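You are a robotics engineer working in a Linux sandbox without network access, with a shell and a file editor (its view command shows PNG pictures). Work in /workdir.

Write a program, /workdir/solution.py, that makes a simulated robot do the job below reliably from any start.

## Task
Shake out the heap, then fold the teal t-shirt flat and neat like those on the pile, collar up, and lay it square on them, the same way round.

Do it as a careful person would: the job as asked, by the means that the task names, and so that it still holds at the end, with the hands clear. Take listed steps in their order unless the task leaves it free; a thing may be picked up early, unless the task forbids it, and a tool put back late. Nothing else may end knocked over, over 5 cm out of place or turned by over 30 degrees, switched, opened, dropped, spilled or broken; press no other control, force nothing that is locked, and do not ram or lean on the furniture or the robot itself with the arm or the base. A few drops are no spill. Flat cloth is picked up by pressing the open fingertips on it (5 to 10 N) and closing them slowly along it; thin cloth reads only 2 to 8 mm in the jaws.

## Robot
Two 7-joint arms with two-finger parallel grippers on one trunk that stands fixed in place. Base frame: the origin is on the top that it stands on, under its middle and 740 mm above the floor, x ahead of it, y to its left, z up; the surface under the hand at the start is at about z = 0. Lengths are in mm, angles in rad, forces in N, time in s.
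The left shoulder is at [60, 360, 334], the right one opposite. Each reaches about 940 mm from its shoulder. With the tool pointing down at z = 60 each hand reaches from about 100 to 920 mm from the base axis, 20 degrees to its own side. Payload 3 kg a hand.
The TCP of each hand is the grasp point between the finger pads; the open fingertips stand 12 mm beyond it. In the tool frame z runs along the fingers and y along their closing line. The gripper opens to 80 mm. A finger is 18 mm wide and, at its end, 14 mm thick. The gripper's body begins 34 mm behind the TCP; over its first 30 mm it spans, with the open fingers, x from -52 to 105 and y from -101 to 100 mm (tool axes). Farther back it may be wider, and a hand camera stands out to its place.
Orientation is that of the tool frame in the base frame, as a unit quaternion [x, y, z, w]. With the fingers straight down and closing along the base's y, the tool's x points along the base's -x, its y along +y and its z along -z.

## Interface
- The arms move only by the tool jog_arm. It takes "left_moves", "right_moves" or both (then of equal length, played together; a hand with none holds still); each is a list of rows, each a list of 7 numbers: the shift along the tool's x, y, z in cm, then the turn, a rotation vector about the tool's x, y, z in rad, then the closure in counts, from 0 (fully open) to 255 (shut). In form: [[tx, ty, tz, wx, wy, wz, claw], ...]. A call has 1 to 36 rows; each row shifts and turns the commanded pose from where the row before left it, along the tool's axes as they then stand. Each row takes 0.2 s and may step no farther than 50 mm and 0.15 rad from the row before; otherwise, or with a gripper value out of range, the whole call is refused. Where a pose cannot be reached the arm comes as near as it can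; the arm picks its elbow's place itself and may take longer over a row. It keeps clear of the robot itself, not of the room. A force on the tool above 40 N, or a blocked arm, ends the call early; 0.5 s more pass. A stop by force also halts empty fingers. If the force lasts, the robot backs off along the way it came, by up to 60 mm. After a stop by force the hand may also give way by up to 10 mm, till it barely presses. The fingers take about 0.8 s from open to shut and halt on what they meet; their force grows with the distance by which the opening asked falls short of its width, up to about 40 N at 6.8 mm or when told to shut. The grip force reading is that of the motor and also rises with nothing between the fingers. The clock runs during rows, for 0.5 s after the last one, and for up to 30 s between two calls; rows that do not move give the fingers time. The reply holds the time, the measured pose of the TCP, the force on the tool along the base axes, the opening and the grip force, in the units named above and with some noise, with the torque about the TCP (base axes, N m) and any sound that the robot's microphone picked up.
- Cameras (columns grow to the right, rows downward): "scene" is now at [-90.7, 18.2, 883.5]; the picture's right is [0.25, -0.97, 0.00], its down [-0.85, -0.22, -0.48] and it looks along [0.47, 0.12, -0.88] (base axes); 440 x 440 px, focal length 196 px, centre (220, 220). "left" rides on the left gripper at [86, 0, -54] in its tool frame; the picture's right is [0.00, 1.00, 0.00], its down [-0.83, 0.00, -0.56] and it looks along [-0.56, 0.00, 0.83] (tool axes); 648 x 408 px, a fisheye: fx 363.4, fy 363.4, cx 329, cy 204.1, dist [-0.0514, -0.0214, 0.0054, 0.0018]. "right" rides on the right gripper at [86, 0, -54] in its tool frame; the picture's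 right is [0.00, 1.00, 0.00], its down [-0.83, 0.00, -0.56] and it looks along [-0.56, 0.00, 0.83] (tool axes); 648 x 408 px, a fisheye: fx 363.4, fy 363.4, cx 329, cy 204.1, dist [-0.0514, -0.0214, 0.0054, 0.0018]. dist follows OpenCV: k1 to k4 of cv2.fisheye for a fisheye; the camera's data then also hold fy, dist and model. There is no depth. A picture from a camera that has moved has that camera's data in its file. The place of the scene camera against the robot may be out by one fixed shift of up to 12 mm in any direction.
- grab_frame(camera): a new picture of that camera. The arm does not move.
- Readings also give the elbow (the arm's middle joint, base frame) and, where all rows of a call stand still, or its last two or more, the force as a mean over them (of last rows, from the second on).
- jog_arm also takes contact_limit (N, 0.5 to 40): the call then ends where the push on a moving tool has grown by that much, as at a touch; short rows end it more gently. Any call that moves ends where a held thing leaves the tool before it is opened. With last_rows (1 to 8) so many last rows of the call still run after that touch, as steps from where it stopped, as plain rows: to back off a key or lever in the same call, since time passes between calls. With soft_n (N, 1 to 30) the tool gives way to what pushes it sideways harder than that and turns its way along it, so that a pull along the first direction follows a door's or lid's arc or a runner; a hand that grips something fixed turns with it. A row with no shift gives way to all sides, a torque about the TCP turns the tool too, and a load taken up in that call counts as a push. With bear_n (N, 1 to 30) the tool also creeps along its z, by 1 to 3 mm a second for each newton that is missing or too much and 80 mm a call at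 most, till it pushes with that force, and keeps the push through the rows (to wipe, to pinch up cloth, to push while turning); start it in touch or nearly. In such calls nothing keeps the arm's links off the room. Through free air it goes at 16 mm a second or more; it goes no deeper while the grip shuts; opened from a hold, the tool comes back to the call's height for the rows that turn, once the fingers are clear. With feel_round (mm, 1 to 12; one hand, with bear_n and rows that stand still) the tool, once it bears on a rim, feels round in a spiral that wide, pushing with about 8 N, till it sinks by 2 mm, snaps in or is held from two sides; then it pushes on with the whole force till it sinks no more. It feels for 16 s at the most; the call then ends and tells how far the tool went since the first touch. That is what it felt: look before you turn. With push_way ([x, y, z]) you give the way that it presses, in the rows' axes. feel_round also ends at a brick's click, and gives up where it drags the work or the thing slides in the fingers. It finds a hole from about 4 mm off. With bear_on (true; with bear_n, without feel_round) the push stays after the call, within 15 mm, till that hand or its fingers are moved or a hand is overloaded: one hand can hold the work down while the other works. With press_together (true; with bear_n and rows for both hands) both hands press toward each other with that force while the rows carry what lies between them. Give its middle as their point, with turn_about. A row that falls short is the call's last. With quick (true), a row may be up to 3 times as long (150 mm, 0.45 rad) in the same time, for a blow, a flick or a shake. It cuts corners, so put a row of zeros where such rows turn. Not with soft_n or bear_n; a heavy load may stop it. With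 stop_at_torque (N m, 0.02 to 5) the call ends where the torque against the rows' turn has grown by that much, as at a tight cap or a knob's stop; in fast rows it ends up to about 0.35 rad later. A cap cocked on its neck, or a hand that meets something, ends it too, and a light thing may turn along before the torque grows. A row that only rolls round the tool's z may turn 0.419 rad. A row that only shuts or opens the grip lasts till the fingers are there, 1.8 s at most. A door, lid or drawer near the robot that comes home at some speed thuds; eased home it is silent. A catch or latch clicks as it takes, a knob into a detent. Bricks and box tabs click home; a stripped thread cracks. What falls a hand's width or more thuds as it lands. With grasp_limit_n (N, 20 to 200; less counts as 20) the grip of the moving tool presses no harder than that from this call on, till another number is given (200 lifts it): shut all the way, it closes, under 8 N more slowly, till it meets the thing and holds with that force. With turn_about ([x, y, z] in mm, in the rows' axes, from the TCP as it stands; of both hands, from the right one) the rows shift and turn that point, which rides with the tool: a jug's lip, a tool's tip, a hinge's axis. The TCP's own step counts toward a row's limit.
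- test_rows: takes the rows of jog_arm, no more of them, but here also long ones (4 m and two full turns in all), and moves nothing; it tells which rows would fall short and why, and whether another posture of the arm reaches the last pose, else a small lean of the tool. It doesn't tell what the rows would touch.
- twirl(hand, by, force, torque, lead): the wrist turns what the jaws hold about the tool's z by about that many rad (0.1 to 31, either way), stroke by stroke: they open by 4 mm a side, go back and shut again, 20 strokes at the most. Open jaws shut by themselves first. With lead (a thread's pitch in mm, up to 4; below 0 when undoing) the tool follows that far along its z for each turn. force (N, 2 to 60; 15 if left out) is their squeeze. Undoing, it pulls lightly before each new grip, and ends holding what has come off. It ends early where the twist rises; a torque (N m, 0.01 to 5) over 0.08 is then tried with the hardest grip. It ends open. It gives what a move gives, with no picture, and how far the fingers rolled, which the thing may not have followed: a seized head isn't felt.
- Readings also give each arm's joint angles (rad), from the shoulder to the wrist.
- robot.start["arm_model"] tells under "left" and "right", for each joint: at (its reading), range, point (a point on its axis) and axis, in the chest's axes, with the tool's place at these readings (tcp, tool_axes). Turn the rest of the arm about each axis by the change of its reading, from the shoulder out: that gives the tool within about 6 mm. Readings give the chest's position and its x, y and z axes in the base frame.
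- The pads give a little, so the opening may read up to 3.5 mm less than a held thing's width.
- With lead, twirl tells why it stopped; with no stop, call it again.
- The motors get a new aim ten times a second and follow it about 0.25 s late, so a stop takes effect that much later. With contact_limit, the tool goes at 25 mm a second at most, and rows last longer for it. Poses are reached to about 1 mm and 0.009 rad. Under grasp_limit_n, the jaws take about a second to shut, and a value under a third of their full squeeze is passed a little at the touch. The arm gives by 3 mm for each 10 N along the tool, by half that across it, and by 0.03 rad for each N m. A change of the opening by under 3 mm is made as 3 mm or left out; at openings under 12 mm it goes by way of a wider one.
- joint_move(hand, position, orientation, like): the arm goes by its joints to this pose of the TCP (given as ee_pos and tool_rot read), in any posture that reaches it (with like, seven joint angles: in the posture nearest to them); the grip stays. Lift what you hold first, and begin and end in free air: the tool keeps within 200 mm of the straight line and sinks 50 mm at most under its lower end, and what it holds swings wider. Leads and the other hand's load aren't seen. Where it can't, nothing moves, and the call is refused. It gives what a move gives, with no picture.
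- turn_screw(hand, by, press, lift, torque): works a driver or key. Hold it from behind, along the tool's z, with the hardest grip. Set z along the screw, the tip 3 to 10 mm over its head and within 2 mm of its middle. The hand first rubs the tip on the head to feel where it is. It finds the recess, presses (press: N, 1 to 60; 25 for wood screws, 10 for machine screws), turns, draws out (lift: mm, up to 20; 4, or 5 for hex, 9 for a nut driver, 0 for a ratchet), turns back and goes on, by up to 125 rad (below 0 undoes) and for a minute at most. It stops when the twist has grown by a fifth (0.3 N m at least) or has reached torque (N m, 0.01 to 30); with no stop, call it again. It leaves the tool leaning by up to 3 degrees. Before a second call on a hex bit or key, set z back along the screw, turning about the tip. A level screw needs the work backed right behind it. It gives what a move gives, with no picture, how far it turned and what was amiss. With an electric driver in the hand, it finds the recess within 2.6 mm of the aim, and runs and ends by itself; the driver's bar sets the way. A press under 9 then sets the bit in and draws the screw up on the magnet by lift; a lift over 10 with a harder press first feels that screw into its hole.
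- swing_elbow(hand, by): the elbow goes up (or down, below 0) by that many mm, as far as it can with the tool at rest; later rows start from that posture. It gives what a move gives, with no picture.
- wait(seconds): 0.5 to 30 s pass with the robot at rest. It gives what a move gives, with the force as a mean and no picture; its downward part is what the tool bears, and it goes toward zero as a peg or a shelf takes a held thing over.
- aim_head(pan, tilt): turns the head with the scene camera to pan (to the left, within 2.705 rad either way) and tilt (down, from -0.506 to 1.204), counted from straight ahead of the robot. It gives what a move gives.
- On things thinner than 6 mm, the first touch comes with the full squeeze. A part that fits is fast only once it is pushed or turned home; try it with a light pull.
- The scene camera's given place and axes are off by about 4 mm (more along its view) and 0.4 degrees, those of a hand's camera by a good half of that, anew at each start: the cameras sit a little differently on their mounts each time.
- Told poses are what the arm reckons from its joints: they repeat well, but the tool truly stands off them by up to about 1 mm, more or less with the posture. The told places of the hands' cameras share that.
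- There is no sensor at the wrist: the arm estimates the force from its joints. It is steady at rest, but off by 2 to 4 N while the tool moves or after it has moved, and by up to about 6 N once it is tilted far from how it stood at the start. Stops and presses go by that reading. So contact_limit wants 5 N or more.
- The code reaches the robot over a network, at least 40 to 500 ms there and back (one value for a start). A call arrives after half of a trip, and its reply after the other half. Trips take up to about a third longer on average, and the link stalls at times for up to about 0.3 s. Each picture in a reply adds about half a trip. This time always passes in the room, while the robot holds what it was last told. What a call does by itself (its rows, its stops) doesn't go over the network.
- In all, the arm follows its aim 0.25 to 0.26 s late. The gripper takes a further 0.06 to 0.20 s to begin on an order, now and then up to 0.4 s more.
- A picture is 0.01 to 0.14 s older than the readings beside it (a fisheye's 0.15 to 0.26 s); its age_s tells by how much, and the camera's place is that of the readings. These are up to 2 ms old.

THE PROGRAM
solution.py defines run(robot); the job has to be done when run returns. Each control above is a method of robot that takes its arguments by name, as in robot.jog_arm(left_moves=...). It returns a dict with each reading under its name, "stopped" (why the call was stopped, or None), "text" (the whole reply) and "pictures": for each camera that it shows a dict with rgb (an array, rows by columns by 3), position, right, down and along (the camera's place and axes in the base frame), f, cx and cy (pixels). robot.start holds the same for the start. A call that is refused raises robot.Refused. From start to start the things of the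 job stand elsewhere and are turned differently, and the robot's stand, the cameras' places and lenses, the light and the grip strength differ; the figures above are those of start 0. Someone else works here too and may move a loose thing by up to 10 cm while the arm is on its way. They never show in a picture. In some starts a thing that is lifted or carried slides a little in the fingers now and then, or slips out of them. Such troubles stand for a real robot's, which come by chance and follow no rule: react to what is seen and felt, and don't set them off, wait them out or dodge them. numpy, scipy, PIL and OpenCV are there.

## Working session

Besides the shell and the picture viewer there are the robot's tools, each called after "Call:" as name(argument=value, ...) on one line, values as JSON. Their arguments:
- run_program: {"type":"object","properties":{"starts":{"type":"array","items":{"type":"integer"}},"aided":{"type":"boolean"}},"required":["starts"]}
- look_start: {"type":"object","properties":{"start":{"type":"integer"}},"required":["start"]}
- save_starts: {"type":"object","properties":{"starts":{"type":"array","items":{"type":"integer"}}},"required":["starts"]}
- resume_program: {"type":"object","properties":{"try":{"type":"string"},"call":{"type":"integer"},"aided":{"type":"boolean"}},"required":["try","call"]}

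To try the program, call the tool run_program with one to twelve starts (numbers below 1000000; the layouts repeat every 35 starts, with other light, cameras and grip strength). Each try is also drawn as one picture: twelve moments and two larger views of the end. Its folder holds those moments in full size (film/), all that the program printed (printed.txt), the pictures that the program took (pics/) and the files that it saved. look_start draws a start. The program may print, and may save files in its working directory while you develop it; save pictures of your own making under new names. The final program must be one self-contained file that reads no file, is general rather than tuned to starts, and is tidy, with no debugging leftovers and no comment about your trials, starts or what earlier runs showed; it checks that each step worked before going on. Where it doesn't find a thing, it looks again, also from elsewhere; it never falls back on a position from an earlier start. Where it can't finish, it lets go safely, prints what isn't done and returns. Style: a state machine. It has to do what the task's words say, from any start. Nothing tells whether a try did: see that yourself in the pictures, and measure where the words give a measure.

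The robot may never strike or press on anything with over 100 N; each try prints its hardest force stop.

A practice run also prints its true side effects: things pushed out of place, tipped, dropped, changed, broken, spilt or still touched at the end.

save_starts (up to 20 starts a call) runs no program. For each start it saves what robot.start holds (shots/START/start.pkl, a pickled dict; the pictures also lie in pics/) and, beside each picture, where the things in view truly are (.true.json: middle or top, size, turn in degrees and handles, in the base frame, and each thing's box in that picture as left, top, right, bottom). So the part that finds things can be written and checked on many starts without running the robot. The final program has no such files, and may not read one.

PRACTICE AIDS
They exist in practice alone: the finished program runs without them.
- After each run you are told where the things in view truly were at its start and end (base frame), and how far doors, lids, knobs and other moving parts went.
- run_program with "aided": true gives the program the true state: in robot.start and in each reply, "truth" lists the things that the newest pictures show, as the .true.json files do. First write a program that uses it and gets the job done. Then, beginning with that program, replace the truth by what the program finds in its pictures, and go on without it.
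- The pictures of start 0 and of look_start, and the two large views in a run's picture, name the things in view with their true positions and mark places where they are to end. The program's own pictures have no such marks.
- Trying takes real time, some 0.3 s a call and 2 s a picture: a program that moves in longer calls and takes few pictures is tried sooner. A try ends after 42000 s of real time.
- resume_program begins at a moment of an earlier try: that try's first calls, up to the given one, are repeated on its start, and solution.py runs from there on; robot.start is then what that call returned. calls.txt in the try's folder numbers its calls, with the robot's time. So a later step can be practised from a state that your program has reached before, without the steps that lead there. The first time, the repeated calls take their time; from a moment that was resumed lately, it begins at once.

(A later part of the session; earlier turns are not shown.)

```bash
cd /workdir && cat src/e_strokes.py
```

```text
# ---------------------------------------------------------------- strokes with the cloth
# Each takes an array of frames and gives, for each hand that it needs, the way points for every frame.

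PRESS = 16       # height of the TCP when the fingertips just meet flat cloth
CLEAR = 110      # height at which a hand is clear of it
TAKEN_UP = 13    # by so much a crease comes out nearer than half way between pinch and landing
MOST_SLANT = 0.4  # the fingertips can take the board along its edge by this share of their push
TOE_IN = 0.17     # fingertips that turn inward keep the side folds of the hanging shirt shut
CUFF_SPAN = 420
PACKET_SIZE = (228, 180)
LAYING = ((-150, 214), (-36, 122), (69, 42), (89, 26), (109, 51), (109, 116))  # the hands' way along and above the pile
OPEN_SIDE = (0.0, BODY_WIDTH / 2)
FOLDED_SIDE = (0.015, 83)  # slope and half width at the hem: narrower there, as the lower half lies hidden


def flip_stroke(frames, start, end, closing, land, parts):
    """Pinch at start, carry the cloth over in an arch to end and leave it there."""
    start, end, closing = to_world(frames, *start), to_world(frames, *end), frames[:, 2] + closing
    half = (end - start) / 2
    arch = [(start + half * (1 - np.cos(t)), PRESS + (land - PRESS) * t / np.pi + 0.65 * norm(half) * np.sin(t), closing)
            for t in np.linspace(0, np.pi, parts + 1)]
    beyond = end + 18 * unit(half)
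    return stroke((start, CLEAR, closing), *arch, (beyond, land + 25, closing), (beyond, CLEAR, closing))


def brush_stroke(frames, sign):
    """Sweep outward over a sleeve, just above flat cloth."""
    start, end, closing = to_world(frames, 335, sign * 100), to_world(frames, 295, sign * 255), frames[:, 2] + sign * 0.25
    return stroke((start, CLEAR, closing), (start, PRESS + 3, closing), (end, PRESS + 1, closing), (end, CLEAR, closing))


def side_strokes(frames, sign, corner, sleeve, wider=0, parts=3):
    """Fold one side in; corner and sleeve are (along, out to that side)."""
    strokes = []
    for (along, out), land in ((corner, 26), (sleeve, 32)):
        half_way = np.polyval(FOLDED_SIDE, along) + wider + TAKEN_UP
        strokes.append(flip_stroke(frames, (along, sign * out), (along, sign * (2 * half_way - out)), np.pi / 2, land, parts))
    return strokes


def side_turns(sign):
    return [(0, sign * np.pi / 4), (0, -sign * np.pi / 4)]


def half_strokes(frames, grips, crease, parts=4):
    """Fold the hem up about a crease; grips are (along, across)."""
    return [flip_stroke(frames, (along, across), (2 * (crease - 8) - along, 1.06 * across), 0, 42, parts) for along, across in grips]


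def lay_strokes(frames, grips, closing, lift, start, end):
    """Take two grips from where they are, let the cloth hang between them and lay it out.

    start and end are (along, height, half span) in the frames; the first grip ends on their right.
    """
    middle, line = np.mean(grips, 0), bearing(grips[0] - grips[1])
    turn = wrap(frames[:, 2] - np.pi / 2 - line)
    over = to_world(frames, start[0], 0)
    stops = [(middle + share * (over - middle), height, line + share * turn,
              (1 - share) * norm(grips[0] - grips[1]) / 2 + share * start[2], share * turn)
             for share, height in ((0.15, 0.4 * lift), (0.45, 0.85 * lift), (0.75, lift), (1, lift))]
    for share in (0, 0.33, 0.67, 1):
        along, height, span = np.add(start, share * np.subtract(end, start))
        stops.append((to_world(frames, along, 0), height, line + turn, span, turn))
    strokes = []
    for grip, angle, side in zip(grips, closing, (1, -1)):
        way = [(place + side * np.asarray(span)[..., None] * heading(across), height, angle + turned)
               for place, height, across, span, turned in stops]
        away = way[-1][0] + 20 * np.sign(end[0] - start[0]) * heading(frames[:, 2])
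        strokes.append(stroke((grip, CLEAR, angle), (grip, PRESS, angle), *way, (away, 50, angle + turn), (away, CLEAR, angle + turn)))
    return strokes


def turn_over_strokes(frames, grips, closing):
    """Hang the shirt from the left and right corner of its hem and lay it on its other face."""
    span = min(norm(grips[0] - grips[1]) + 15, BODY_WIDTH - 18) / 2
    return lay_strokes(frames, grips, [closing] * 2, 480, (BODY_LENGTH + 20, 440, span), (14, 22, span))


def hem_turns():
    return [(0, -np.pi / 4, np.pi / 2), (0, np.pi / 4, np.pi / 2)]


def carry_strokes(packets, piles, width=PACKET_SIZE[1]):
    """Hang the folded shirt from the corners of its fold and lay it on the pile, collar first.

    A packet's frame starts in the middle of its fold and points to its collar.
    """
    packets, piles = np.broadcast_arrays(packets, piles)
    lifted = np.c_[to_world(packets, 170, 0), packets[:, 2]]
    over = np.c_[to_world(piles, LAYING[0][0], 0), packets[:, 2] + wrap(piles[:, 2] - packets[:, 2])]
    piles = np.c_[piles[:, :2], over[:, 2]]
    stops = [(packets, 10, CLEAR), (packets, 10, PRESS + 7), (packets, 60, 150),
             *((lifted + share * (over - lifted), 0, PILE_TOP + PILE_SIZE[0] + 50) for share in (0, 0.33, 0.67, 1)),
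             *((piles, along, PILE_TOP + height) for along, height in LAYING)]
    strokes = []
    for sign in (1, -1):
        path = stroke(*((to_world(frames, along, sign * (width / 2 - 18)), height, frames[:, 2]) for frames, along, height in stops))
        path[:, 2:, 4] = -sign * TOE_IN
        strokes.append(path)
    return strokes


def board_push(pile, goal, hands):
    """The score, the hand and the poses of the best way to slide the pile's board toward a frame beside it.

    Both fingertips push against its edge, and the hand leans away from the pile.
    """
    ahead, aside = to_frame(pile, goal[:2])
    sign, slant = np.sign(aside), np.clip(ahead / abs(aside), -MOST_SLANT, MOST_SLANT)
    start = -BOARD_SIZE[1] / 2 - 10
    end = start + abs(aside)
    stops = [(start - 25, 170), (start - 25, 30), (start - 25, 16.5), (end, 16.5), (end - 25, 26), (end - 40, 170)]
    options = []
    for hand, half_turns in itertools.product(hands, range(-3, 4)):
        camera_ahead = half_turns % 2
        yaw, lean = pile[2] + np.pi * (sign / 2 + half_turns), 0.55 if camera_ahead else -0.4
        poses = np.array([[*to_world(board_under(pile), slant * gone, sign * gone), height, yaw, lean, 0] for gone, height in stops])
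        slack = arm_shape(hand, poses, lambda points: ENOUGH + points[..., 2])[1].min()
        options.append((min(slack, 15) + 2 - 4 * camera_ahead, hand, poses))
    return max(options, key=lambda option: option[0])
```

```bash
cd /workdir && sed -n 1,330p src/f_job.py
```

```text
# ---------------------------------------------------------------- the job
# Outlines of one half of the shirt: (along, across, how far that point has to lie inside the table's edge).

LINE_OUTLINE = [(10, 0, 20), (50, 90, 20), (180, 90, 0), (320, 60, 0)]
SPREAD_OUTLINE = [(0, 0, 35), (0, 160, 35), (150, 160, 0), (300, 215, -20), (330, 100, -20), (330, 0, -20)]
FLAT_OUTLINE = [(0, 0, 10), (0, 160, 15), (125, 160, -10), (ARMPIT, 195, -15), (*CUFF, -10), (380, 160, -15),
                (BODY_LENGTH, 50, -15), (BODY_LENGTH, 0, -15)]
HOPELESS = -65


class Job:
    def __init__(self, robot):
        self.robot = robot
        self.arms = Arms(robot, self.above_pile)
        self.pile = None          # frame: its middle, pointing from the collar to the fold
        self.pile_print = None    # the middle of the print, in that frame
        self.home = None          # where the pile belongs, while its board is slid aside
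        self.aside = None         # where the pile is still to be slid to make room
        self.table = self.room = None
        self.places = None        # frames where the shirt can be folded, and their scores
        self.where = None         # about where the shirt is
        self.cloth = None         # the last look at it
        self.spread_at = None     # the frame at which it has just been spread
        self.frame = None         # its frame, once it lies flat
        self.folded = []          # the sides that are folded in
        self.packet = None        # frame and width of the folded shirt
        self.next_tip = None      # where to pick it up next, if that is known
        self.tip_way = 0.0        # the way in which the tip pointed that one hand holds
        self.counts = collections.Counter()
        self.shunned = []         # pinches after which something went wrong
        self.last_check = self.survey
        self.missing, self.trouble = "the shirt is not folded", "none"

    # ------------------------------------------------------------ looking

    def above_pile(self, points):
        """How far points of a hand are clear of the table and the pile, counted double."""
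        if self.pile is None:
            return 2 * points[..., 2]
        return 2 * np.maximum(beside(self.pile, PILE_SIZE, points), points[..., 2] - PILE_TOP + 4)

    def room_at(self, points):
        return self.table.sample(self.room, points)

    def photograph(self, centre, height):
        """A picture from above a place, by a hand that holds nothing."""
        arms, options = self.arms, []
        free = [hand for hand in HANDS if not arms.holds(hand)]
        for hand, yaw, lower, aside, back in itertools.product(free, (0, 0.4, -0.4), (0, 60, 120), (0, 80, 160), (0, 100)):
            pose = np.array([centre[0] + 25 - back, centre[1] + aside * SIDE[hand], height - lower, yaw, 0.45 - back / height, 0])
            pose[:3] -= CAMERA_MOUNT @ tool_axes(pose)
            other = OTHER[hand]
            balls, slack = arm_shape(hand, pose, self.above_pile)
            others, _ = arm_shape(other, PARKED[other] if other in free else arms.pose[other], self.above_pile)
            cost = 10 * abs(yaw) + (lower + aside + 2 * back) / 8 + norm(pose[:3] - arms.pose[hand][:3]) / 200
            options.append((min(slack, clearance(balls, others), ENOUGH) - cost, hand, pose))
        _, hand, pose = max(options, key=lambda option: option[0])
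        with contextlib.suppress(FellShort):
            arms.travel({h: pose if h == hand else PARKED[h] for h in free}, claw=0)
        if len(free) == 2:
            arms.straighten(free)
        return self.robot.grab_frame(camera=hand)["pictures"][hand]

    def overview(self):
        """The whole table in the scene camera, with the arms out of the way."""
        self.arms.travel(PARKED, claw=0)
        self.robot.aim_head(pan=0.0, tilt=0.95)
        return [self.robot.grab_frame(camera="scene")["pictures"]["scene"]]

    def shirt_in(self, cameras, centre, reach, step=2.0):
        """The largest piece of teal that is not the pile, or None."""
        plan = Plan(cameras, centre, reach, 5.0, step)
        corners = box(self.pile, *np.add(PILE_SIZE, 24))
        hidden = [corners]
        for camera in cameras:
            eye = np.asarray(camera["position"])
            hidden.append(eye[:2] + (corners - eye[:2]) * (eye[2] - 5) / (eye[2] - PILE_TOP))
        pile = plan.inside(cv2.convexHull(np.vstack(hidden).astype(np.float32))[:, 0])
        blobs = plan.blobs(plan.teal & ~pile & (self.room_at(plan.points) > -150), 2500)
        return Cloth(plan, blobs[0]) if blobs else None

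    def look(self, height=600, whole=True):
        """Look at the shirt; again from elsewhere if it is not, or not wholly, in the picture."""
        cameras, centre = [], self.where
        for _ in range(3):
            cameras.append(self.photograph(centre, height))
            cloth = self.shirt_in(cameras, self.where, 430)
            if cloth is None:
                if not whole:
                    break
                afar = self.shirt_in(self.overview(), (400, 0), 800, 5.0)
                if afar is None:
                    break
                cameras, centre, self.where = [], afar.middle, afar.middle
                continue
            cut = cloth.mask & cloth.plan.grown(~cloth.plan.seen, 6)
            if not whole or not cut.any():
                break
            centre = (cloth.middle + cloth.plan.points[cut].mean(0)) / 2
        if cloth is None:
            raise Trouble("the shirt is not to be seen")
        self.cloth, self.where = cloth, (cloth.outline.min(0) + cloth.outline.max(0)) / 2
        return cloth

    def look_at_pile(self, near, top):
        """From above a place: the outline of the nearest pile and the middle of the print on it, or None."""
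        camera = self.photograph(near, 450)
        plan = Plan([camera], near, 300, top - 12, 1.5)
        blobs = [plan.hull(blob) for blob in plan.blobs(plan.teal, 12000)]
        blob = min(blobs, key=lambda blob: norm(plan.points[blob].mean(0) - near), default=None)
        if blob is None or plan.area(plan.print_on(blob)) < 1500:
            return None
        return plan.outline(blob), plan.points[plan.print_on(blob)].mean(0)

    def find_pile(self, near, top=PILE_TOP, leeway=15):
        """Measure the pile, if it is about there and of its size; tell whether it was."""
        for _ in range(2):
            sight = self.look_at_pile(near, top)
            if sight is None:
                return False
            outline, gears = sight
            near = outline.mean(0)
            frame, *size = fit_box(outline, bearing(gears - near))
            if abs(np.subtract(size, PILE_SIZE)).max() < leeway:
                self.pile, self.pile_print = frame, to_frame(frame, gears)
                return True
        return False

    # ------------------------------------------------------------ choosing places and hands

    def fit(self, frames, outline):
        """Above 0 for frames at which an outline lies well on the table and clear of the pile, else below."""
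        outline = np.r_[outline, np.add(outline[1:], outline[:-1]) / 2]
        along, across, margin = np.r_[outline, outline * (1, -1, 1)].T
        points = to_world(frames[:, None], along, across)
        inner = to_world(frames[:, None], along, across / 3)
        room = np.minimum(self.room_at(points) - margin, beside(self.pile, PILE_SIZE, np.array([points, inner])).min(0) - 35)
        return (np.interp(room.min(-1), (-1000, 0, 35), (-1000, 0, 12)) + 0.8 * np.minimum(room - 30, 0).mean(-1)
                - 0.03 * norm(points.mean(1) - (420, 0)))

    def choose(self, paths, bonus=0, least=-15, **options):
        """The best candidate among strokes, as its number and the poses of the hands that take part."""
        scores, poses = best_hold(paths, self.above_pile, shunned=self.shunned, **options)
        best = np.argmax(scores + bonus)
        if scores[best] < least:
            raise OutOfReach("the arms cannot reach")
        return best, {hand: way[best] for hand, way in poses.items() if not np.isnan(way[best]).any()}

    def pile_wanted(self, packet=None, outline=None):
        """Where the pile has to be for both hands to lay the shirt on it: where it is, or more to its right."""
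        shifts, slants = np.array([(0, 0), *itertools.product(range(40, 440, 20), (0, MOST_SLANT))]).T
        piles = slid(self.pile, -shifts, slants)
        paths = [path[:, 6:] for path in carry_strokes(piles, piles)] if packet is None else carry_strokes(packet, piles)
        scores = np.minimum(best_hold(paths, lambda points: 2 * points[..., 2], hands=HANDS)[0], 18)
        scores[1:] -= 6 + 8 * self.counts["pushes"] - np.minimum(self.room_at(piles[1:, :2]) - 100, 0)
        if packet is not None:
            struck = np.array([beside(board_under(pile), BOARD_SIZE, outline).min() < 8 for pile in piles[1:]])
            scores[1:][np.logical_or.accumulate(struck.reshape(-1, 2)).ravel()] = -np.inf
        return piles[np.argmax(scores - 0.04 * shifts - 25 * slants)]

    def folding_slack(self, frames):
        """How well the arms reach every fold of a shirt that lies flat at these frames."""
        length, width = PACKET_SIZE
        fold = BODY_LENGTH - length
        pile = self.pile_wanted()
        carry = carry_strokes(np.c_[to_world(frames, fold, 0), frames[:, 2]], pile)
        packet = to_world(frames[:, None], np.linspace(fold, BODY_LENGTH, 5).repeat(2), np.tile((0.5, -0.5), 5) * width)
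        scores = [np.minimum(2 * beside(board_under(pile), BOARD_SIZE, packet).min(-1) - 40, ENOUGH),
                  best_hold([path[:, 1:8] for path in carry], self.above_pile, hands=HANDS)[0],
                  best_hold(half_strokes(frames, [(10, 66), (10, -66)], fold), self.above_pile)[0] + 8]
        for sign in (1, -1):
            scores.append(best_hold(side_strokes(frames, sign, (14, 146), (330, 205)), self.above_pile, side_turns(sign))[0])
        return np.min(scores, 0) + 0.05 * (np.sum(scores, 0) - len(scores) * ENOUGH)

    def hem_slack(self, frames):
        """How well the arms can lay a shirt out by its hem at these frames."""
        stops = ((BODY_LENGTH + 20, 480), (230, 230), (14, 22))
        paths = [stroke(*[(to_world(frames, along, across), height, frames[:, 2]) for along, height in stops])
                 for across in (146, -146)]
        return best_hold(paths, self.above_pile)[0]

    def find_places(self):
        """Where the shirt can be laid flat so that every fold is in reach."""
        def arms_for(frames):
            slack = np.minimum(self.hem_slack(frames), self.folding_slack(frames))
            return np.minimum(slack, 5 + slack / 2)

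        frames, scores = search(lambda frames: self.fit(frames, FLAT_OUTLINE) - 2 * abs(frames[:, 2] - self.pile[2]),
                                arms_for, self.pile[2] + np.radians(np.arange(-90, 91, 10)))
        good = scores > scores[0] - 12
        self.places = frames[good], scores[good]
        return scores[0]

    def room_wanted(self):
        """Where to slide the pile first if the table is too tight for folding, else None."""
        pile, aside = self.pile, None
        score = self.find_places()
        for farther in slid(pile, np.arange(40, 210, 10)):
            if self.room_at(box(farther, *PILE_SIZE)).min() < -15 or board_push(farther, pile, HANDS)[0] < 5:
                break
            aside = farther
        if score > -8 or aside is None:
            return None
        places, self.pile = self.places, aside
        gain = self.find_places() - score
        self.places, self.pile = places, pile
        return aside if gain > 8 else None

    def hem_corner(self, sign):
        """Where to pinch the hem's corner on one side, in the shirt's frame."""
        local = to_frame(self.frame, self.cloth.outline)
        local = local[local[:, 0] < 120]
        return local[np.argmax(sign * local[:, 1] - local[:, 0])] + (4, -14 * sign)

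    def sleeve_tip(self, sign):
        """The middle of the outermost piece of outline of one sleeve, in the shirt's frame."""
        local = to_frame(self.frame, self.cloth.outline)
        local = local[local[:, 0] > ARMPIT - 40]
        return local[sign * local[:, 1] > (sign * local[:, 1]).max() - 22].mean(0)

    def shorter_sleeve(self):
        return min(map(self.sleeve_tip, (1, -1)), key=lambda tip: abs(tip[1]))

    def edges(self, sign, along):
        return self.cloth.side(self.frame, sign, along)

    def too_wide(self, sign):
        """By how much a folded side lies too far out, at places along the part that will be on top."""
        along = np.arange(170, 370, 10)
        return self.edges(sign, along) - np.polyval(FOLDED_SIDE, along)

    # ------------------------------------------------------------ moves that several states share

    def lay(self, stops, hanging, step=46.0):
        """Lift the cloth by the first way points until it hangs still, lay it out and let go."""
        self.arms.move(part(stops, 0, hanging), step=step, rest=3)
        self.arms.check_hold(stops)
        self.arms.move(part(stops, hanging, -2), step=step)
        self.arms.check_hold(stops)
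        self.arms.let_go(part(stops, -2))

    def flip(self, stops, opening):
        self.arms.pinch(stops, opening)
        self.arms.move(part(stops, 2, -2), step=32.0)
        self.arms.check_hold(stops)
        self.arms.let_go(part(stops, -2))

    def slide_board(self, goal):
        """Push the board with a free hand until the pile is at this frame."""
        arms = self.arms
        free = [hand for hand in HANDS if not arms.holds(hand)]
        score, hand, poses = board_push(self.pile, goal, free)
        if score < -40:
            raise OutOfReach("the pile's board is out of reach")
        arms.travel({h: poses[0] if h == hand else PARKED[h] for h in free}, claw=0)
        arms.move({hand: poses[1:2]}, step=30.0)
        arms.move({hand: poses[2:3]}, step=6.0)
        if self.home is None:
            self.home = self.pile
        arms.move({hand: poses[3:4]}, step=12.0, rest=1)
        self.pile = goal
        arms.move({hand: poses[4:]}, step=25.0)

    def hold_high(self, hand, place):
        """Let the shirt hang free from one hand, as near above a place as the arm likes."""
        held = self.arms.pose[hand]
        places = place + np.array(list(itertools.product((0, 60, -60), repeat=2)))
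        closing = held[3] + np.pi / 2 + bearing(places - SHOULDER[hand][:2]) - bearing(held[:2] - SHOULDER[hand][:2])
        path = stroke((held[:2], held[2] + 200, held[3] + np.pi / 2), (held[:2], 520, held[3] + np.pi / 2), (places, 560, closing))
        self.arms.move(self.choose([path], -0.1 * norm(places - place), -60, hands=[hand], held=self.arms.pose)[1])
        self.arms.check_hold([hand])

    # ------------------------------------------------------------ states: shaking out

    def survey(self):
        """Find the pile, the heap and the free part of the table."""
        self.table = plan = Plan(self.overview(), (400, 0), 800, 0.0, 5.0)
        blobs = [blob for blob in plan.blobs(plan.teal, 8000) if 100 < plan.points[blob].mean(0)[0] < 800][:2]
        blobs.sort(key=lambda blob: -plan.area(plan.print_on(plan.hull(blob))))
        for pile, heap in itertools.permutations(blobs, 2):
            if self.find_pile(plan.points[pile].mean(0)):
                self.where = plan.points[heap].mean(0)
                self.room = find_room(plan, heap, beside(board_under(self.pile), BOARD_SIZE, plan.points) < 20)
                self.aside = self.room_wanted()
                if self.aside is None and self.places[1][0] < HOPELESS:
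                    raise OutOfReach("the table has no room for folding that the arms can reach")
                return self.pick_up
        raise Trouble("the heap and the pile are not both to be seen")

    def pick_up(self):
        """Pinch the tip that sticks out farthest."""
        self.last_check = self.pick_up
        cloth = self.look()
        reach = norm(cloth.outline - cloth.middle) + np.minimum(self.room_at(cloth.outline), 0)
        if self.next_tip is not None:
            reach += 100 * (norm(cloth.outline - self.next_tip) < 60)
            self.next_tip = None
        hand = "right" if self.pile[1] > 0 else "left"
        for _ in range(4):
            tip, way = cloth.tip(reach)
            grip = (tip - 22 * way)[None]
            path = stroke((grip, 170, bearing(way)), (grip, PRESS, bearing(way)), (grip, 330, bearing(way)))
            for hands in ([hand], [OTHER[hand]]):
                with contextlib.suppress(OutOfReach):
                    self.arms.pinch(self.choose([path], least=0, turns=[(0, 0.5, -0.5)], hands=hands)[1], 40)
                    self.tip_way = bearing(way)
                    return self.shake if self.aside is None else self.make_room
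            reach[norm(cloth.outline - tip) < 60] = -np.inf
        raise OutOfReach("no tip of the shirt is in reach")

    def make_room(self):
        """Hold the shirt up with one hand and slide the pile's board out of the way with the other."""
        arms = self.arms
        hand = next(hand for hand in HANDS if arms.holds(hand))
        yaw, goal, self.aside = arms.pose[hand][3], self.aside, None
        self.hold_high(hand, to_world(self.pile, 0, -460))
        self.tip_way += arms.pose[hand][3] - yaw
        self.slide_board(goal)
        self.find_pile(self.pile[:2])
        self.find_places()
        return self.shake

    def shake(self):
        """Shake the shirt out from one hand and draw it along the table, so that its far tip shows."""
        arms = self.arms
        self.counts["regrips"] = 0
        hand = next(hand for hand in HANDS if arms.holds(hand))
        held = arms.pose[hand]
```

```bash
cd /workdir && sed -n 331,700p src/f_job.py
```

```text
        closing = self.tip_way + wrap(held[3] + np.pi / 2 - self.tip_way, np.pi)

        def draw(frames):
            along = closing + wrap(frames[:, 2] + np.pi - closing)
            return stroke((held[:2], max(held[2], 250), closing), (frames[:, :2], 610, along), (frames[:, :2], 480, along),
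                          (to_world(frames, 200, 0), 305, along), (to_world(frames, 400, 0), 130, along))

        def arms_for(frames):
            line = draw(frames)
            tip = stroke(*[(to_world(frames, 60, across), PRESS, frames[:, 2]) for across in (0, -80, 0, 80, 0)])
            drawn = best_hold([line], self.above_pile, hands=[hand], held=arms.pose)[0]
            met = best_hold([line[:, [-1] * 5], tip], self.above_pile, [[0], (0, 0.6, -0.6)], [hand, OTHER[hand]])[0]
            return np.minimum(drawn, met) - 8 * abs(wrap(frames[:, 2] - SIDE[hand] * np.pi / 2))

        self.last_check = self.pick_up
        frames, _ = search(lambda frames: self.fit(frames, LINE_OUTLINE), arms_for,
                           SIDE[hand] * np.pi / 2 + np.radians(np.arange(-60, 61, 15)))
        way = self.choose([draw(frames[:1])], hands=[hand], held=arms.pose)[1][hand]
        arms.travel({OTHER[hand]: PARKED[OTHER[hand]]}, claw=0)
        arms.move({hand: way[:2]})
        arms.jerk([hand], 70)
        arms.check_hold([hand])
        arms.move({hand: way[2:]})
        self.where = to_world(frames[0], 100, 0)
        return self.take_far_tip

    def take_far_tip(self):
        """Pinch the tip farthest from the holding hand, on its slimmer side: a sleeve rather than the hem."""
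        arms = self.arms
        holder = next(hand for hand in HANDS if arms.holds(hand))
        hand, held = OTHER[holder], arms.pose[holder]
        cloth = self.look(430, whole=False)
        line = np.r_[held[:2], bearing(cloth.middle - held[:2])]
        along, across = to_frame(line, cloth.outline).T
        line[:2], _ = cloth.tip(along - 0.3 * abs(across))
        if norm(line[:2] - held[:2]) < 300:  # it hangs short, so it is held somewhere in the middle
            arms.release([holder])
            self.next_tip = line[:2]
            return self.pick_up
        sign = min((1, -1), key=lambda sign: cloth.side(line, sign, (-60, -75, -90)).sum())
        grip = to_world(line, -20, sign * np.clip(cloth.side(line, sign, [-20]) - 12, 0, 25))
        path = stroke((grip, CLEAR, line[2]), (grip, PRESS + 2, line[2]))
        kept = stroke(*[(held[None, :2], held[2], held[3] + np.pi / 2)] * 2)
        _, stops = self.choose([kept, path], turns=[[0], (0, 0.6, -0.6)], hands=[holder, hand])
        arms.pinch({hand: stops[hand]}, 40)
        return self.spread

    def spread(self):
        """Stretch the shirt between both hands, shake it so that it unrolls, and lay it down."""
        arms = self.arms
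        grips = [arms.pose[hand][:2] for hand in HANDS]
        closing = [arms.pose[hand][3] + np.pi / 2 for hand in HANDS]
        wanted = self.places[0][0, 2] + np.pi
        span = min(1.2 * norm(arms.pose["left"][:3] - arms.pose["right"][:3]), CUFF_SPAN) / 2

        def strokes(frames):
            return [path[:, 2:] for path in lay_strokes(frames, grips, closing, 380, (-27, 320, span), (310, 35, span - 5))]

        def arms_for(frames):
            corners = [stroke((to_world(frames, 14, across), PRESS, frames[:, 2])) for across in (-146, 146)]
            return np.minimum(best_hold(strokes(frames), self.above_pile, hands=HANDS, held=arms.pose)[0],
                              best_hold(corners, self.above_pile, hem_turns(), HANDS)[0]) - 15 * abs(wrap(frames[:, 2] - wanted))

        frames, _ = search(lambda frames: self.fit(frames, SPREAD_OUTLINE), arms_for, wanted + np.radians(np.arange(-60, 61, 10)))
        self.last_check, self.where, self.counts["turnovers"] = self.assess, to_world(frames[0], 170, 0), 0
        _, stops = self.choose(strokes(frames[:1]), hands=HANDS, held=arms.pose)
        arms.move(part(stops, 0, 4))
        arms.pull_taut(10)
        arms.move(part(stops, 3, 4))
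        arms.jerk(HANDS, 110)
        self.lay(part(stops, 3), 1)
        self.spread_at = frames[0]
        return self.assess

    def assess(self):
        """See how far the shirt lies open, and go on from there."""
        self.last_check, self.folded, self.counts["tucks"] = self.assess, [], 0
        cloth, turnovers = self.look(), self.counts["turnovers"]
        frame, misfit = cloth.find_hem()
        if misfit > 8:
            return self.regrip if self.spread_at is not None and self.counts["regrips"] < 2 else self.pick_up
        self.frame = frame
        collar = cloth.collar(self.frame)[:, 0].max()
        shoulders = cloth.end(self.frame, 1, (-130, -90, 90, 130)) - collar + (47, 27, 27, 47)
        sleeve = abs(self.shorter_sleeve()[1])
        short = max(BODY_LENGTH - 10 - collar, -shoulders.min(), 2.5 * misfit)
        again = self.turn_over if turnovers < 5 + cloth.print_shows else self.pick_up
        if cloth.print_shows or short > 16 + turnovers or sleeve < BODY_WIDTH / 2 + 3:
            return again
        if self.folding_slack(self.frame[None]) < min(-15, self.places[1][0] - 20) - 4 * turnovers:
            return again
        self.spread_at = None
        if sleeve < CUFF[1] - 26:
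            return (self.brush_sleeve, self.draw_sleeve, self.brush_sleeve, again)[min(self.counts["draws"], 3)]
        return self.fold_side

    def brush_sleeve(self):
        """Brush out a cuff that lies folded back on its sleeve."""
        arms = self.arms
        self.counts["draws"] += 1
        _, stops = self.choose([brush_stroke(self.frame[None], np.sign(self.shorter_sleeve()[1]))])
        arms.travel({hand: stops[hand][0] if hand in stops else PARKED[hand] for hand in HANDS}, claw_for(36))
        arms.move(part(stops, 1, 2), step=20.0, rest=1)
        arms.move(part(stops, 2, 3), step=14.0)
        arms.move(part(stops, 3))
        return self.assess

    def draw_sleeve(self):
        """Lift a sleeve off a cuff that lies folded under it, and draw it out."""
        self.counts["draws"] += 1
        along, across = self.shorter_sleeve()
        sign = np.sign(across)
        path = flip_stroke(self.frame[None], (along, across - 4 * sign), (CUFF[0], sign * (CUFF[1] - 10)), np.pi / 2, 28, 6)
        self.flip(self.choose([path], turns=[(0, 0.6, -0.6)])[1], 26)
        return self.assess

    def regrip(self):
        """The two grips were not both sleeves: pair the tip that hung lowest with the one that belongs to it."""
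        cloth = self.cloth
        along, across = to_frame(self.spread_at, cloth.outline).T
        self.spread_at = None
        self.counts["regrips"] += 1
        lowest = cloth.tip(-along)
        ends = [cloth.tip(sign * across + 0.7 * along) for sign in (1, -1)]
        if along.min() > 135:
            return self.pick_up
        if not cloth.is_cuff(lowest[0]):
            other = min(ends, key=lambda end: abs(norm(end[0] - lowest[0]) - 0.88 * BODY_WIDTH))
            middle, line = (lowest[0] + other[0]) / 2, bearing(lowest[0] - other[0])
            self.frame = np.r_[middle, line + np.pi / 2 * np.sign(wrap(bearing(cloth.middle - middle) - line))]
            return self.turn_over
        other = max(ends, key=lambda end: norm(end[0] - lowest[0]))
        paths = [stroke(*(((tip - 18 * way)[None], height, bearing(way)) for height in (CLEAR, PRESS))) for tip, way in (lowest, other)]
        try:
            _, stops = self.choose(paths, least=0, turns=[(0, 0.6, -0.6)] * 2)
        except OutOfReach:
            return self.pick_up
        self.arms.pinch(stops, 40)
        return self.spread

    def turn_over(self):
        """Hang the shirt from its hem and lay it out on its other face: chest down at a place for folding."""
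        self.spread_at = None
        grips = [to_world(self.frame, *self.hem_corner(sign)) for sign in (1, -1)]
        chest_up = self.cloth.print_shows or not self.counts["turnovers"]
        frames, scores = self.places
        reachable = best_hold(turn_over_strokes(frames, grips, self.frame[2]), self.above_pile, hem_turns())[0] > -15
        if chest_up and reachable.any():
            frames, scores = frames[reachable], scores[reachable]
        else:
            wanted = frames[0, 2] + (0 if chest_up else np.pi)

            def arms_for(frames):
                slack = best_hold(turn_over_strokes(frames, grips, self.frame[2]), self.above_pile, hem_turns())[0]
                return np.minimum(slack, 25) - 25 * abs(wrap(frames[:, 2] - wanted))

            frames, scores = search(lambda frames: self.fit(frames, FLAT_OUTLINE), arms_for,
                                    self.frame[2] + np.radians(np.arange(80, 281, 10)))
            frames, scores = frames[:1], scores[:1]
        try:
            best, stops = self.choose(turn_over_strokes(frames, grips, self.frame[2]), 3 * scores, turns=hem_turns())
        except OutOfReach:
            return self.pick_up
        self.arms.pinch(stops, 30)
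        self.counts["turnovers"] += 1
        self.counts["draws"] = 0
        self.where = to_world(frames[best], BODY_LENGTH / 2, 0)
        self.lay(part(stops, 2), 4)
        return self.assess

    # ------------------------------------------------------------ states: folding

    def fold_side(self):
        """Fold one side of the body in, with its sleeve."""
        frame = self.frame
        sign = -self.folded[0] if self.folded else 1 if to_frame(frame, self.pile[:2])[1] > 0 else -1
        sleeve = self.sleeve_tip(sign) * (1, sign) - (0, 8)
        corner = 16, np.median(self.edges(sign, (40, 50, 60))) - 13
        wider = np.clip(-0.6 * np.median(self.too_wide(-sign)), -10, 10) if self.folded else 4
        strokes = side_strokes(frame[None], sign, corner, sleeve, wider, 10)
        self.flip(self.choose(strokes, turns=side_turns(sign))[1], 36)
        self.folded.append(sign)
        return self.check_sides

    def check_sides(self):
        """See that the folded sides are straight and that no sleeve sticks out."""
        self.last_check = self.check_sides
        cloth = self.look()
        sides = {-self.folded[0]: OPEN_SIDE} if len(self.folded) == 1 else dict.fromkeys((1, -1), FOLDED_SIDE)
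        self.frame = cloth.squared(self.frame, sides)
        errors = [self.too_wide(sign) for sign in self.folded]
        if np.percentile(np.abs([*errors, sum(errors)]), 75, axis=1).max() > 20:
            return self.assess
        if cloth.collar(self.frame)[:, 0].max() < BODY_LENGTH - 45:
            return self.assess
        if self.stray() is not None:
            return self.tuck if self.counts["tucks"] < 4 else self.assess
        return self.fold_half if len(self.folded) == 2 else self.fold_side

    def stray(self):
        """The point of a sleeve that sticks out past a folded side, or None."""
        along = np.arange(200, 370, 4)
        for sign in self.folded:
            edges = self.edges(sign, along)
            if edges.max() > np.median(self.edges(sign, np.arange(120, 230, 10))) + 17:
                return along[edges > edges.max() - 3].mean(), sign * edges.max()
        return None

    def tuck(self):
        """Turn a stray sleeve in."""
        self.counts["tucks"] += 1
        along, across = self.stray()
        path = flip_stroke(self.frame[None], (along, across - 7 * np.sign(across)), (along, 25 * np.sign(across)), 0, 48, 8)
        path[:, 1, 2] += 4
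        self.flip(self.choose([path], turns=[(0, 0.4, -0.4)])[1], 30)
        return self.check_sides

    def fold_half(self):
        """Fold the hem up to the shoulders."""
        cloth, frame = self.cloth, self.frame
        crease = cloth.collar(frame)[:, 0].max() - PACKET_SIZE[0]
        corners = [sign * (np.median(self.edges(sign, (25, 35, 45))) - 17) for sign in (1, -1)]
        paths = half_strokes(frame[None], [(cloth.end(frame, -1, [across])[0] + 10, across) for across in corners], crease, 14)
        for path in paths:
            path[:, 1, 2] += 3
        self.flip(self.choose(paths, turns=[(0, 0.4, -0.4)] * 2)[1], 42)
        self.where = to_world(frame, crease + PACKET_SIZE[0] / 2, 0)
        return self.check_packet

    def check_packet(self):
        """Measure the pile anew, and see that the folded shirt is of its size."""
        self.last_check = self.check_packet
        if not self.find_pile(self.pile[:2]):
            raise Trouble("the pile is not to be seen")
        cloth = self.look(450)
        frame, *size = fit_box(cloth.outline, self.frame[2])
        if abs(np.subtract(size, PILE_SIZE)).max() > 25:
            return self.pick_up
        self.frame = frame
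        fold = np.median(cloth.end(frame, -1, np.arange(-70, 71, 10)))
        left, right = (np.median(self.edges(sign, fold + np.arange(20, 50, 5))) for sign in (1, -1))
        self.packet = np.r_[to_world(frame, fold, (left - right) / 2), frame[2]], left + right
        self.missing = "the folded shirt is not on the pile"
        return self.bring_pile

    # ------------------------------------------------------------ states: onto the pile

    def bring_pile(self):
        """Slide the pile's board nearer, unless both hands reach over it."""
        goal = self.pile_wanted(self.packet[0], self.cloth.outline)
        if np.allclose(goal, self.pile):
            return self.carry
        self.counts["pushes"] += 1
        self.slide_board(goal)
        return self.check_packet

    def carry(self):
        """Lift the folded shirt by the corners of its fold and lay it on the pile, chest up."""
        frame, width = self.packet
        _, stops = self.choose(carry_strokes(frame[None], self.pile[None], width), least=-30, hands=HANDS)
        self.arms.pinch(stops, 60)
        self.last_check = self.check_pile
        self.lay(part(stops, 2), 5, 30.0)
        self.counts["carries"] += 1
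        self.counts["pushes"] = 0
        return self.check_pile

    def fault_on_pile(self):
        """What is wrong with the shirt on the pile, or None."""
        prints = []
        for sign in (1, -1):  # what droops over a side shows only from straight above that side
            sight = self.look_at_pile(to_world(self.pile, -70, sign * PILE_SIZE[1] / 2), PILE_TOP + 24)
            if sight is None:
                return "the shirt does not lie chest up on the pile"
            outline, gears = (to_frame(self.pile, points) for points in sight)
            if abs(outline[:, 0]).max() > PILE_SIZE[0] / 2 + 21 or (sign * outline[:, 1]).max() > PILE_SIZE[1] / 2 + 17:
                return "the shirt sticks out over the pile's edge"
            prints.append(gears)
        if abs(np.mean(prints, 0) - self.pile_print).max() > 22:
            return "the shirt does not lie square on the pile"
        return None

    def check_pile(self):
        """See that the shirt has left the table and lies square on the pile, with nothing sticking out."""
        self.last_check = self.check_pile
        astray = self.shirt_in(self.overview(), (400, 0), 800, 5.0)
        if astray is not None and astray.area > 12000:
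            self.where, self.missing = astray.middle, "the shirt is not folded"
            return self.pick_up
        self.missing = self.fault_on_pile()
        if self.missing and self.counts["carries"] < 3:
            return self.take_off
        return self.return_pile

    def take_off(self):
        """Take the shirt off the pile by its collar, to begin anew."""
        self.where = self.pile[:2]
        grip = to_world(self.pile[None], -60, 0)
        path = stroke((grip, PILE_TOP + CLEAR, self.pile[2]), (grip, PILE_TOP + 36, self.pile[2]))
        self.arms.pinch(self.choose([path], turns=[(0, np.pi / 2)])[1], 40)
        self.tip_way, self.missing = self.pile[2] + np.pi, "the shirt is not folded"
        return self.shake

    def return_pile(self):
        """Slide the board back to where it was, and take the hands away."""
        self.last_check = self.return_pile
        if self.home is not None and abs(to_frame(self.pile, self.home[:2])[1]) > 20:
            self.slide_board(self.home)
            self.find_pile(self.home[:2], PILE_TOP + 24, 30)
            return self.return_pile
        self.home = None
        self.arms.travel(PARKED, claw=0)
        return None

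    # ------------------------------------------------------------ states: when something goes wrong

    def recover(self):
        """Keep one hand's hold if the cloth hangs from it; else open the hands, lift them clear and look again."""
        arms = self.arms
        self.counts["troubles"] += 1
        self.shunned.append(arms.last_pinch)
        arms.last_pinch = {}
        holder = next((hand for hand in HANDS if arms.holds(hand) and arms.pose[hand][2] > 200), None)
        if holder and self.counts["troubles"] % 3:
            arms.release([OTHER[holder]])
            self.tip_way = arms.pose[holder][3] + np.pi / 2
            return self.shake
        arms.release(HANDS)
        for hand in HANDS:
            arms.go_upright(hand, PARKED[hand])
        if self.last_check in (self.assess, self.check_sides, self.check_packet) and not self.counts["troubles"] % 3:
            return self.pick_up
        return self.last_check

    def give_up(self):
        self.last_check = self.give_up
        self.arms.release(HANDS)
        return self.return_pile

    def work(self, state, most_steps, most_troubles):
        """Run the states from this one on; tell whether they came to their end."""
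        self.counts["troubles"] = 0
        for _ in range(most_steps):
            try:
                state = state()
            except (Trouble, self.robot.Refused) as trouble:
                state, self.trouble = self.recover, str(trouble)
            if state is None or self.counts["troubles"] > most_troubles:
                break
        return state is None


def run(robot):
    job = Job(robot)
    if not job.work(job.survey, MOST_STEPS, MOST_TROUBLES):
        job.work(job.give_up, 8, 2)
    if job.missing:
        print(f"Not done: {job.missing}. Last trouble: {job.trouble}.")
    if job.home is not None:
        print("Not done: the pile's board is not back in its place.")
```

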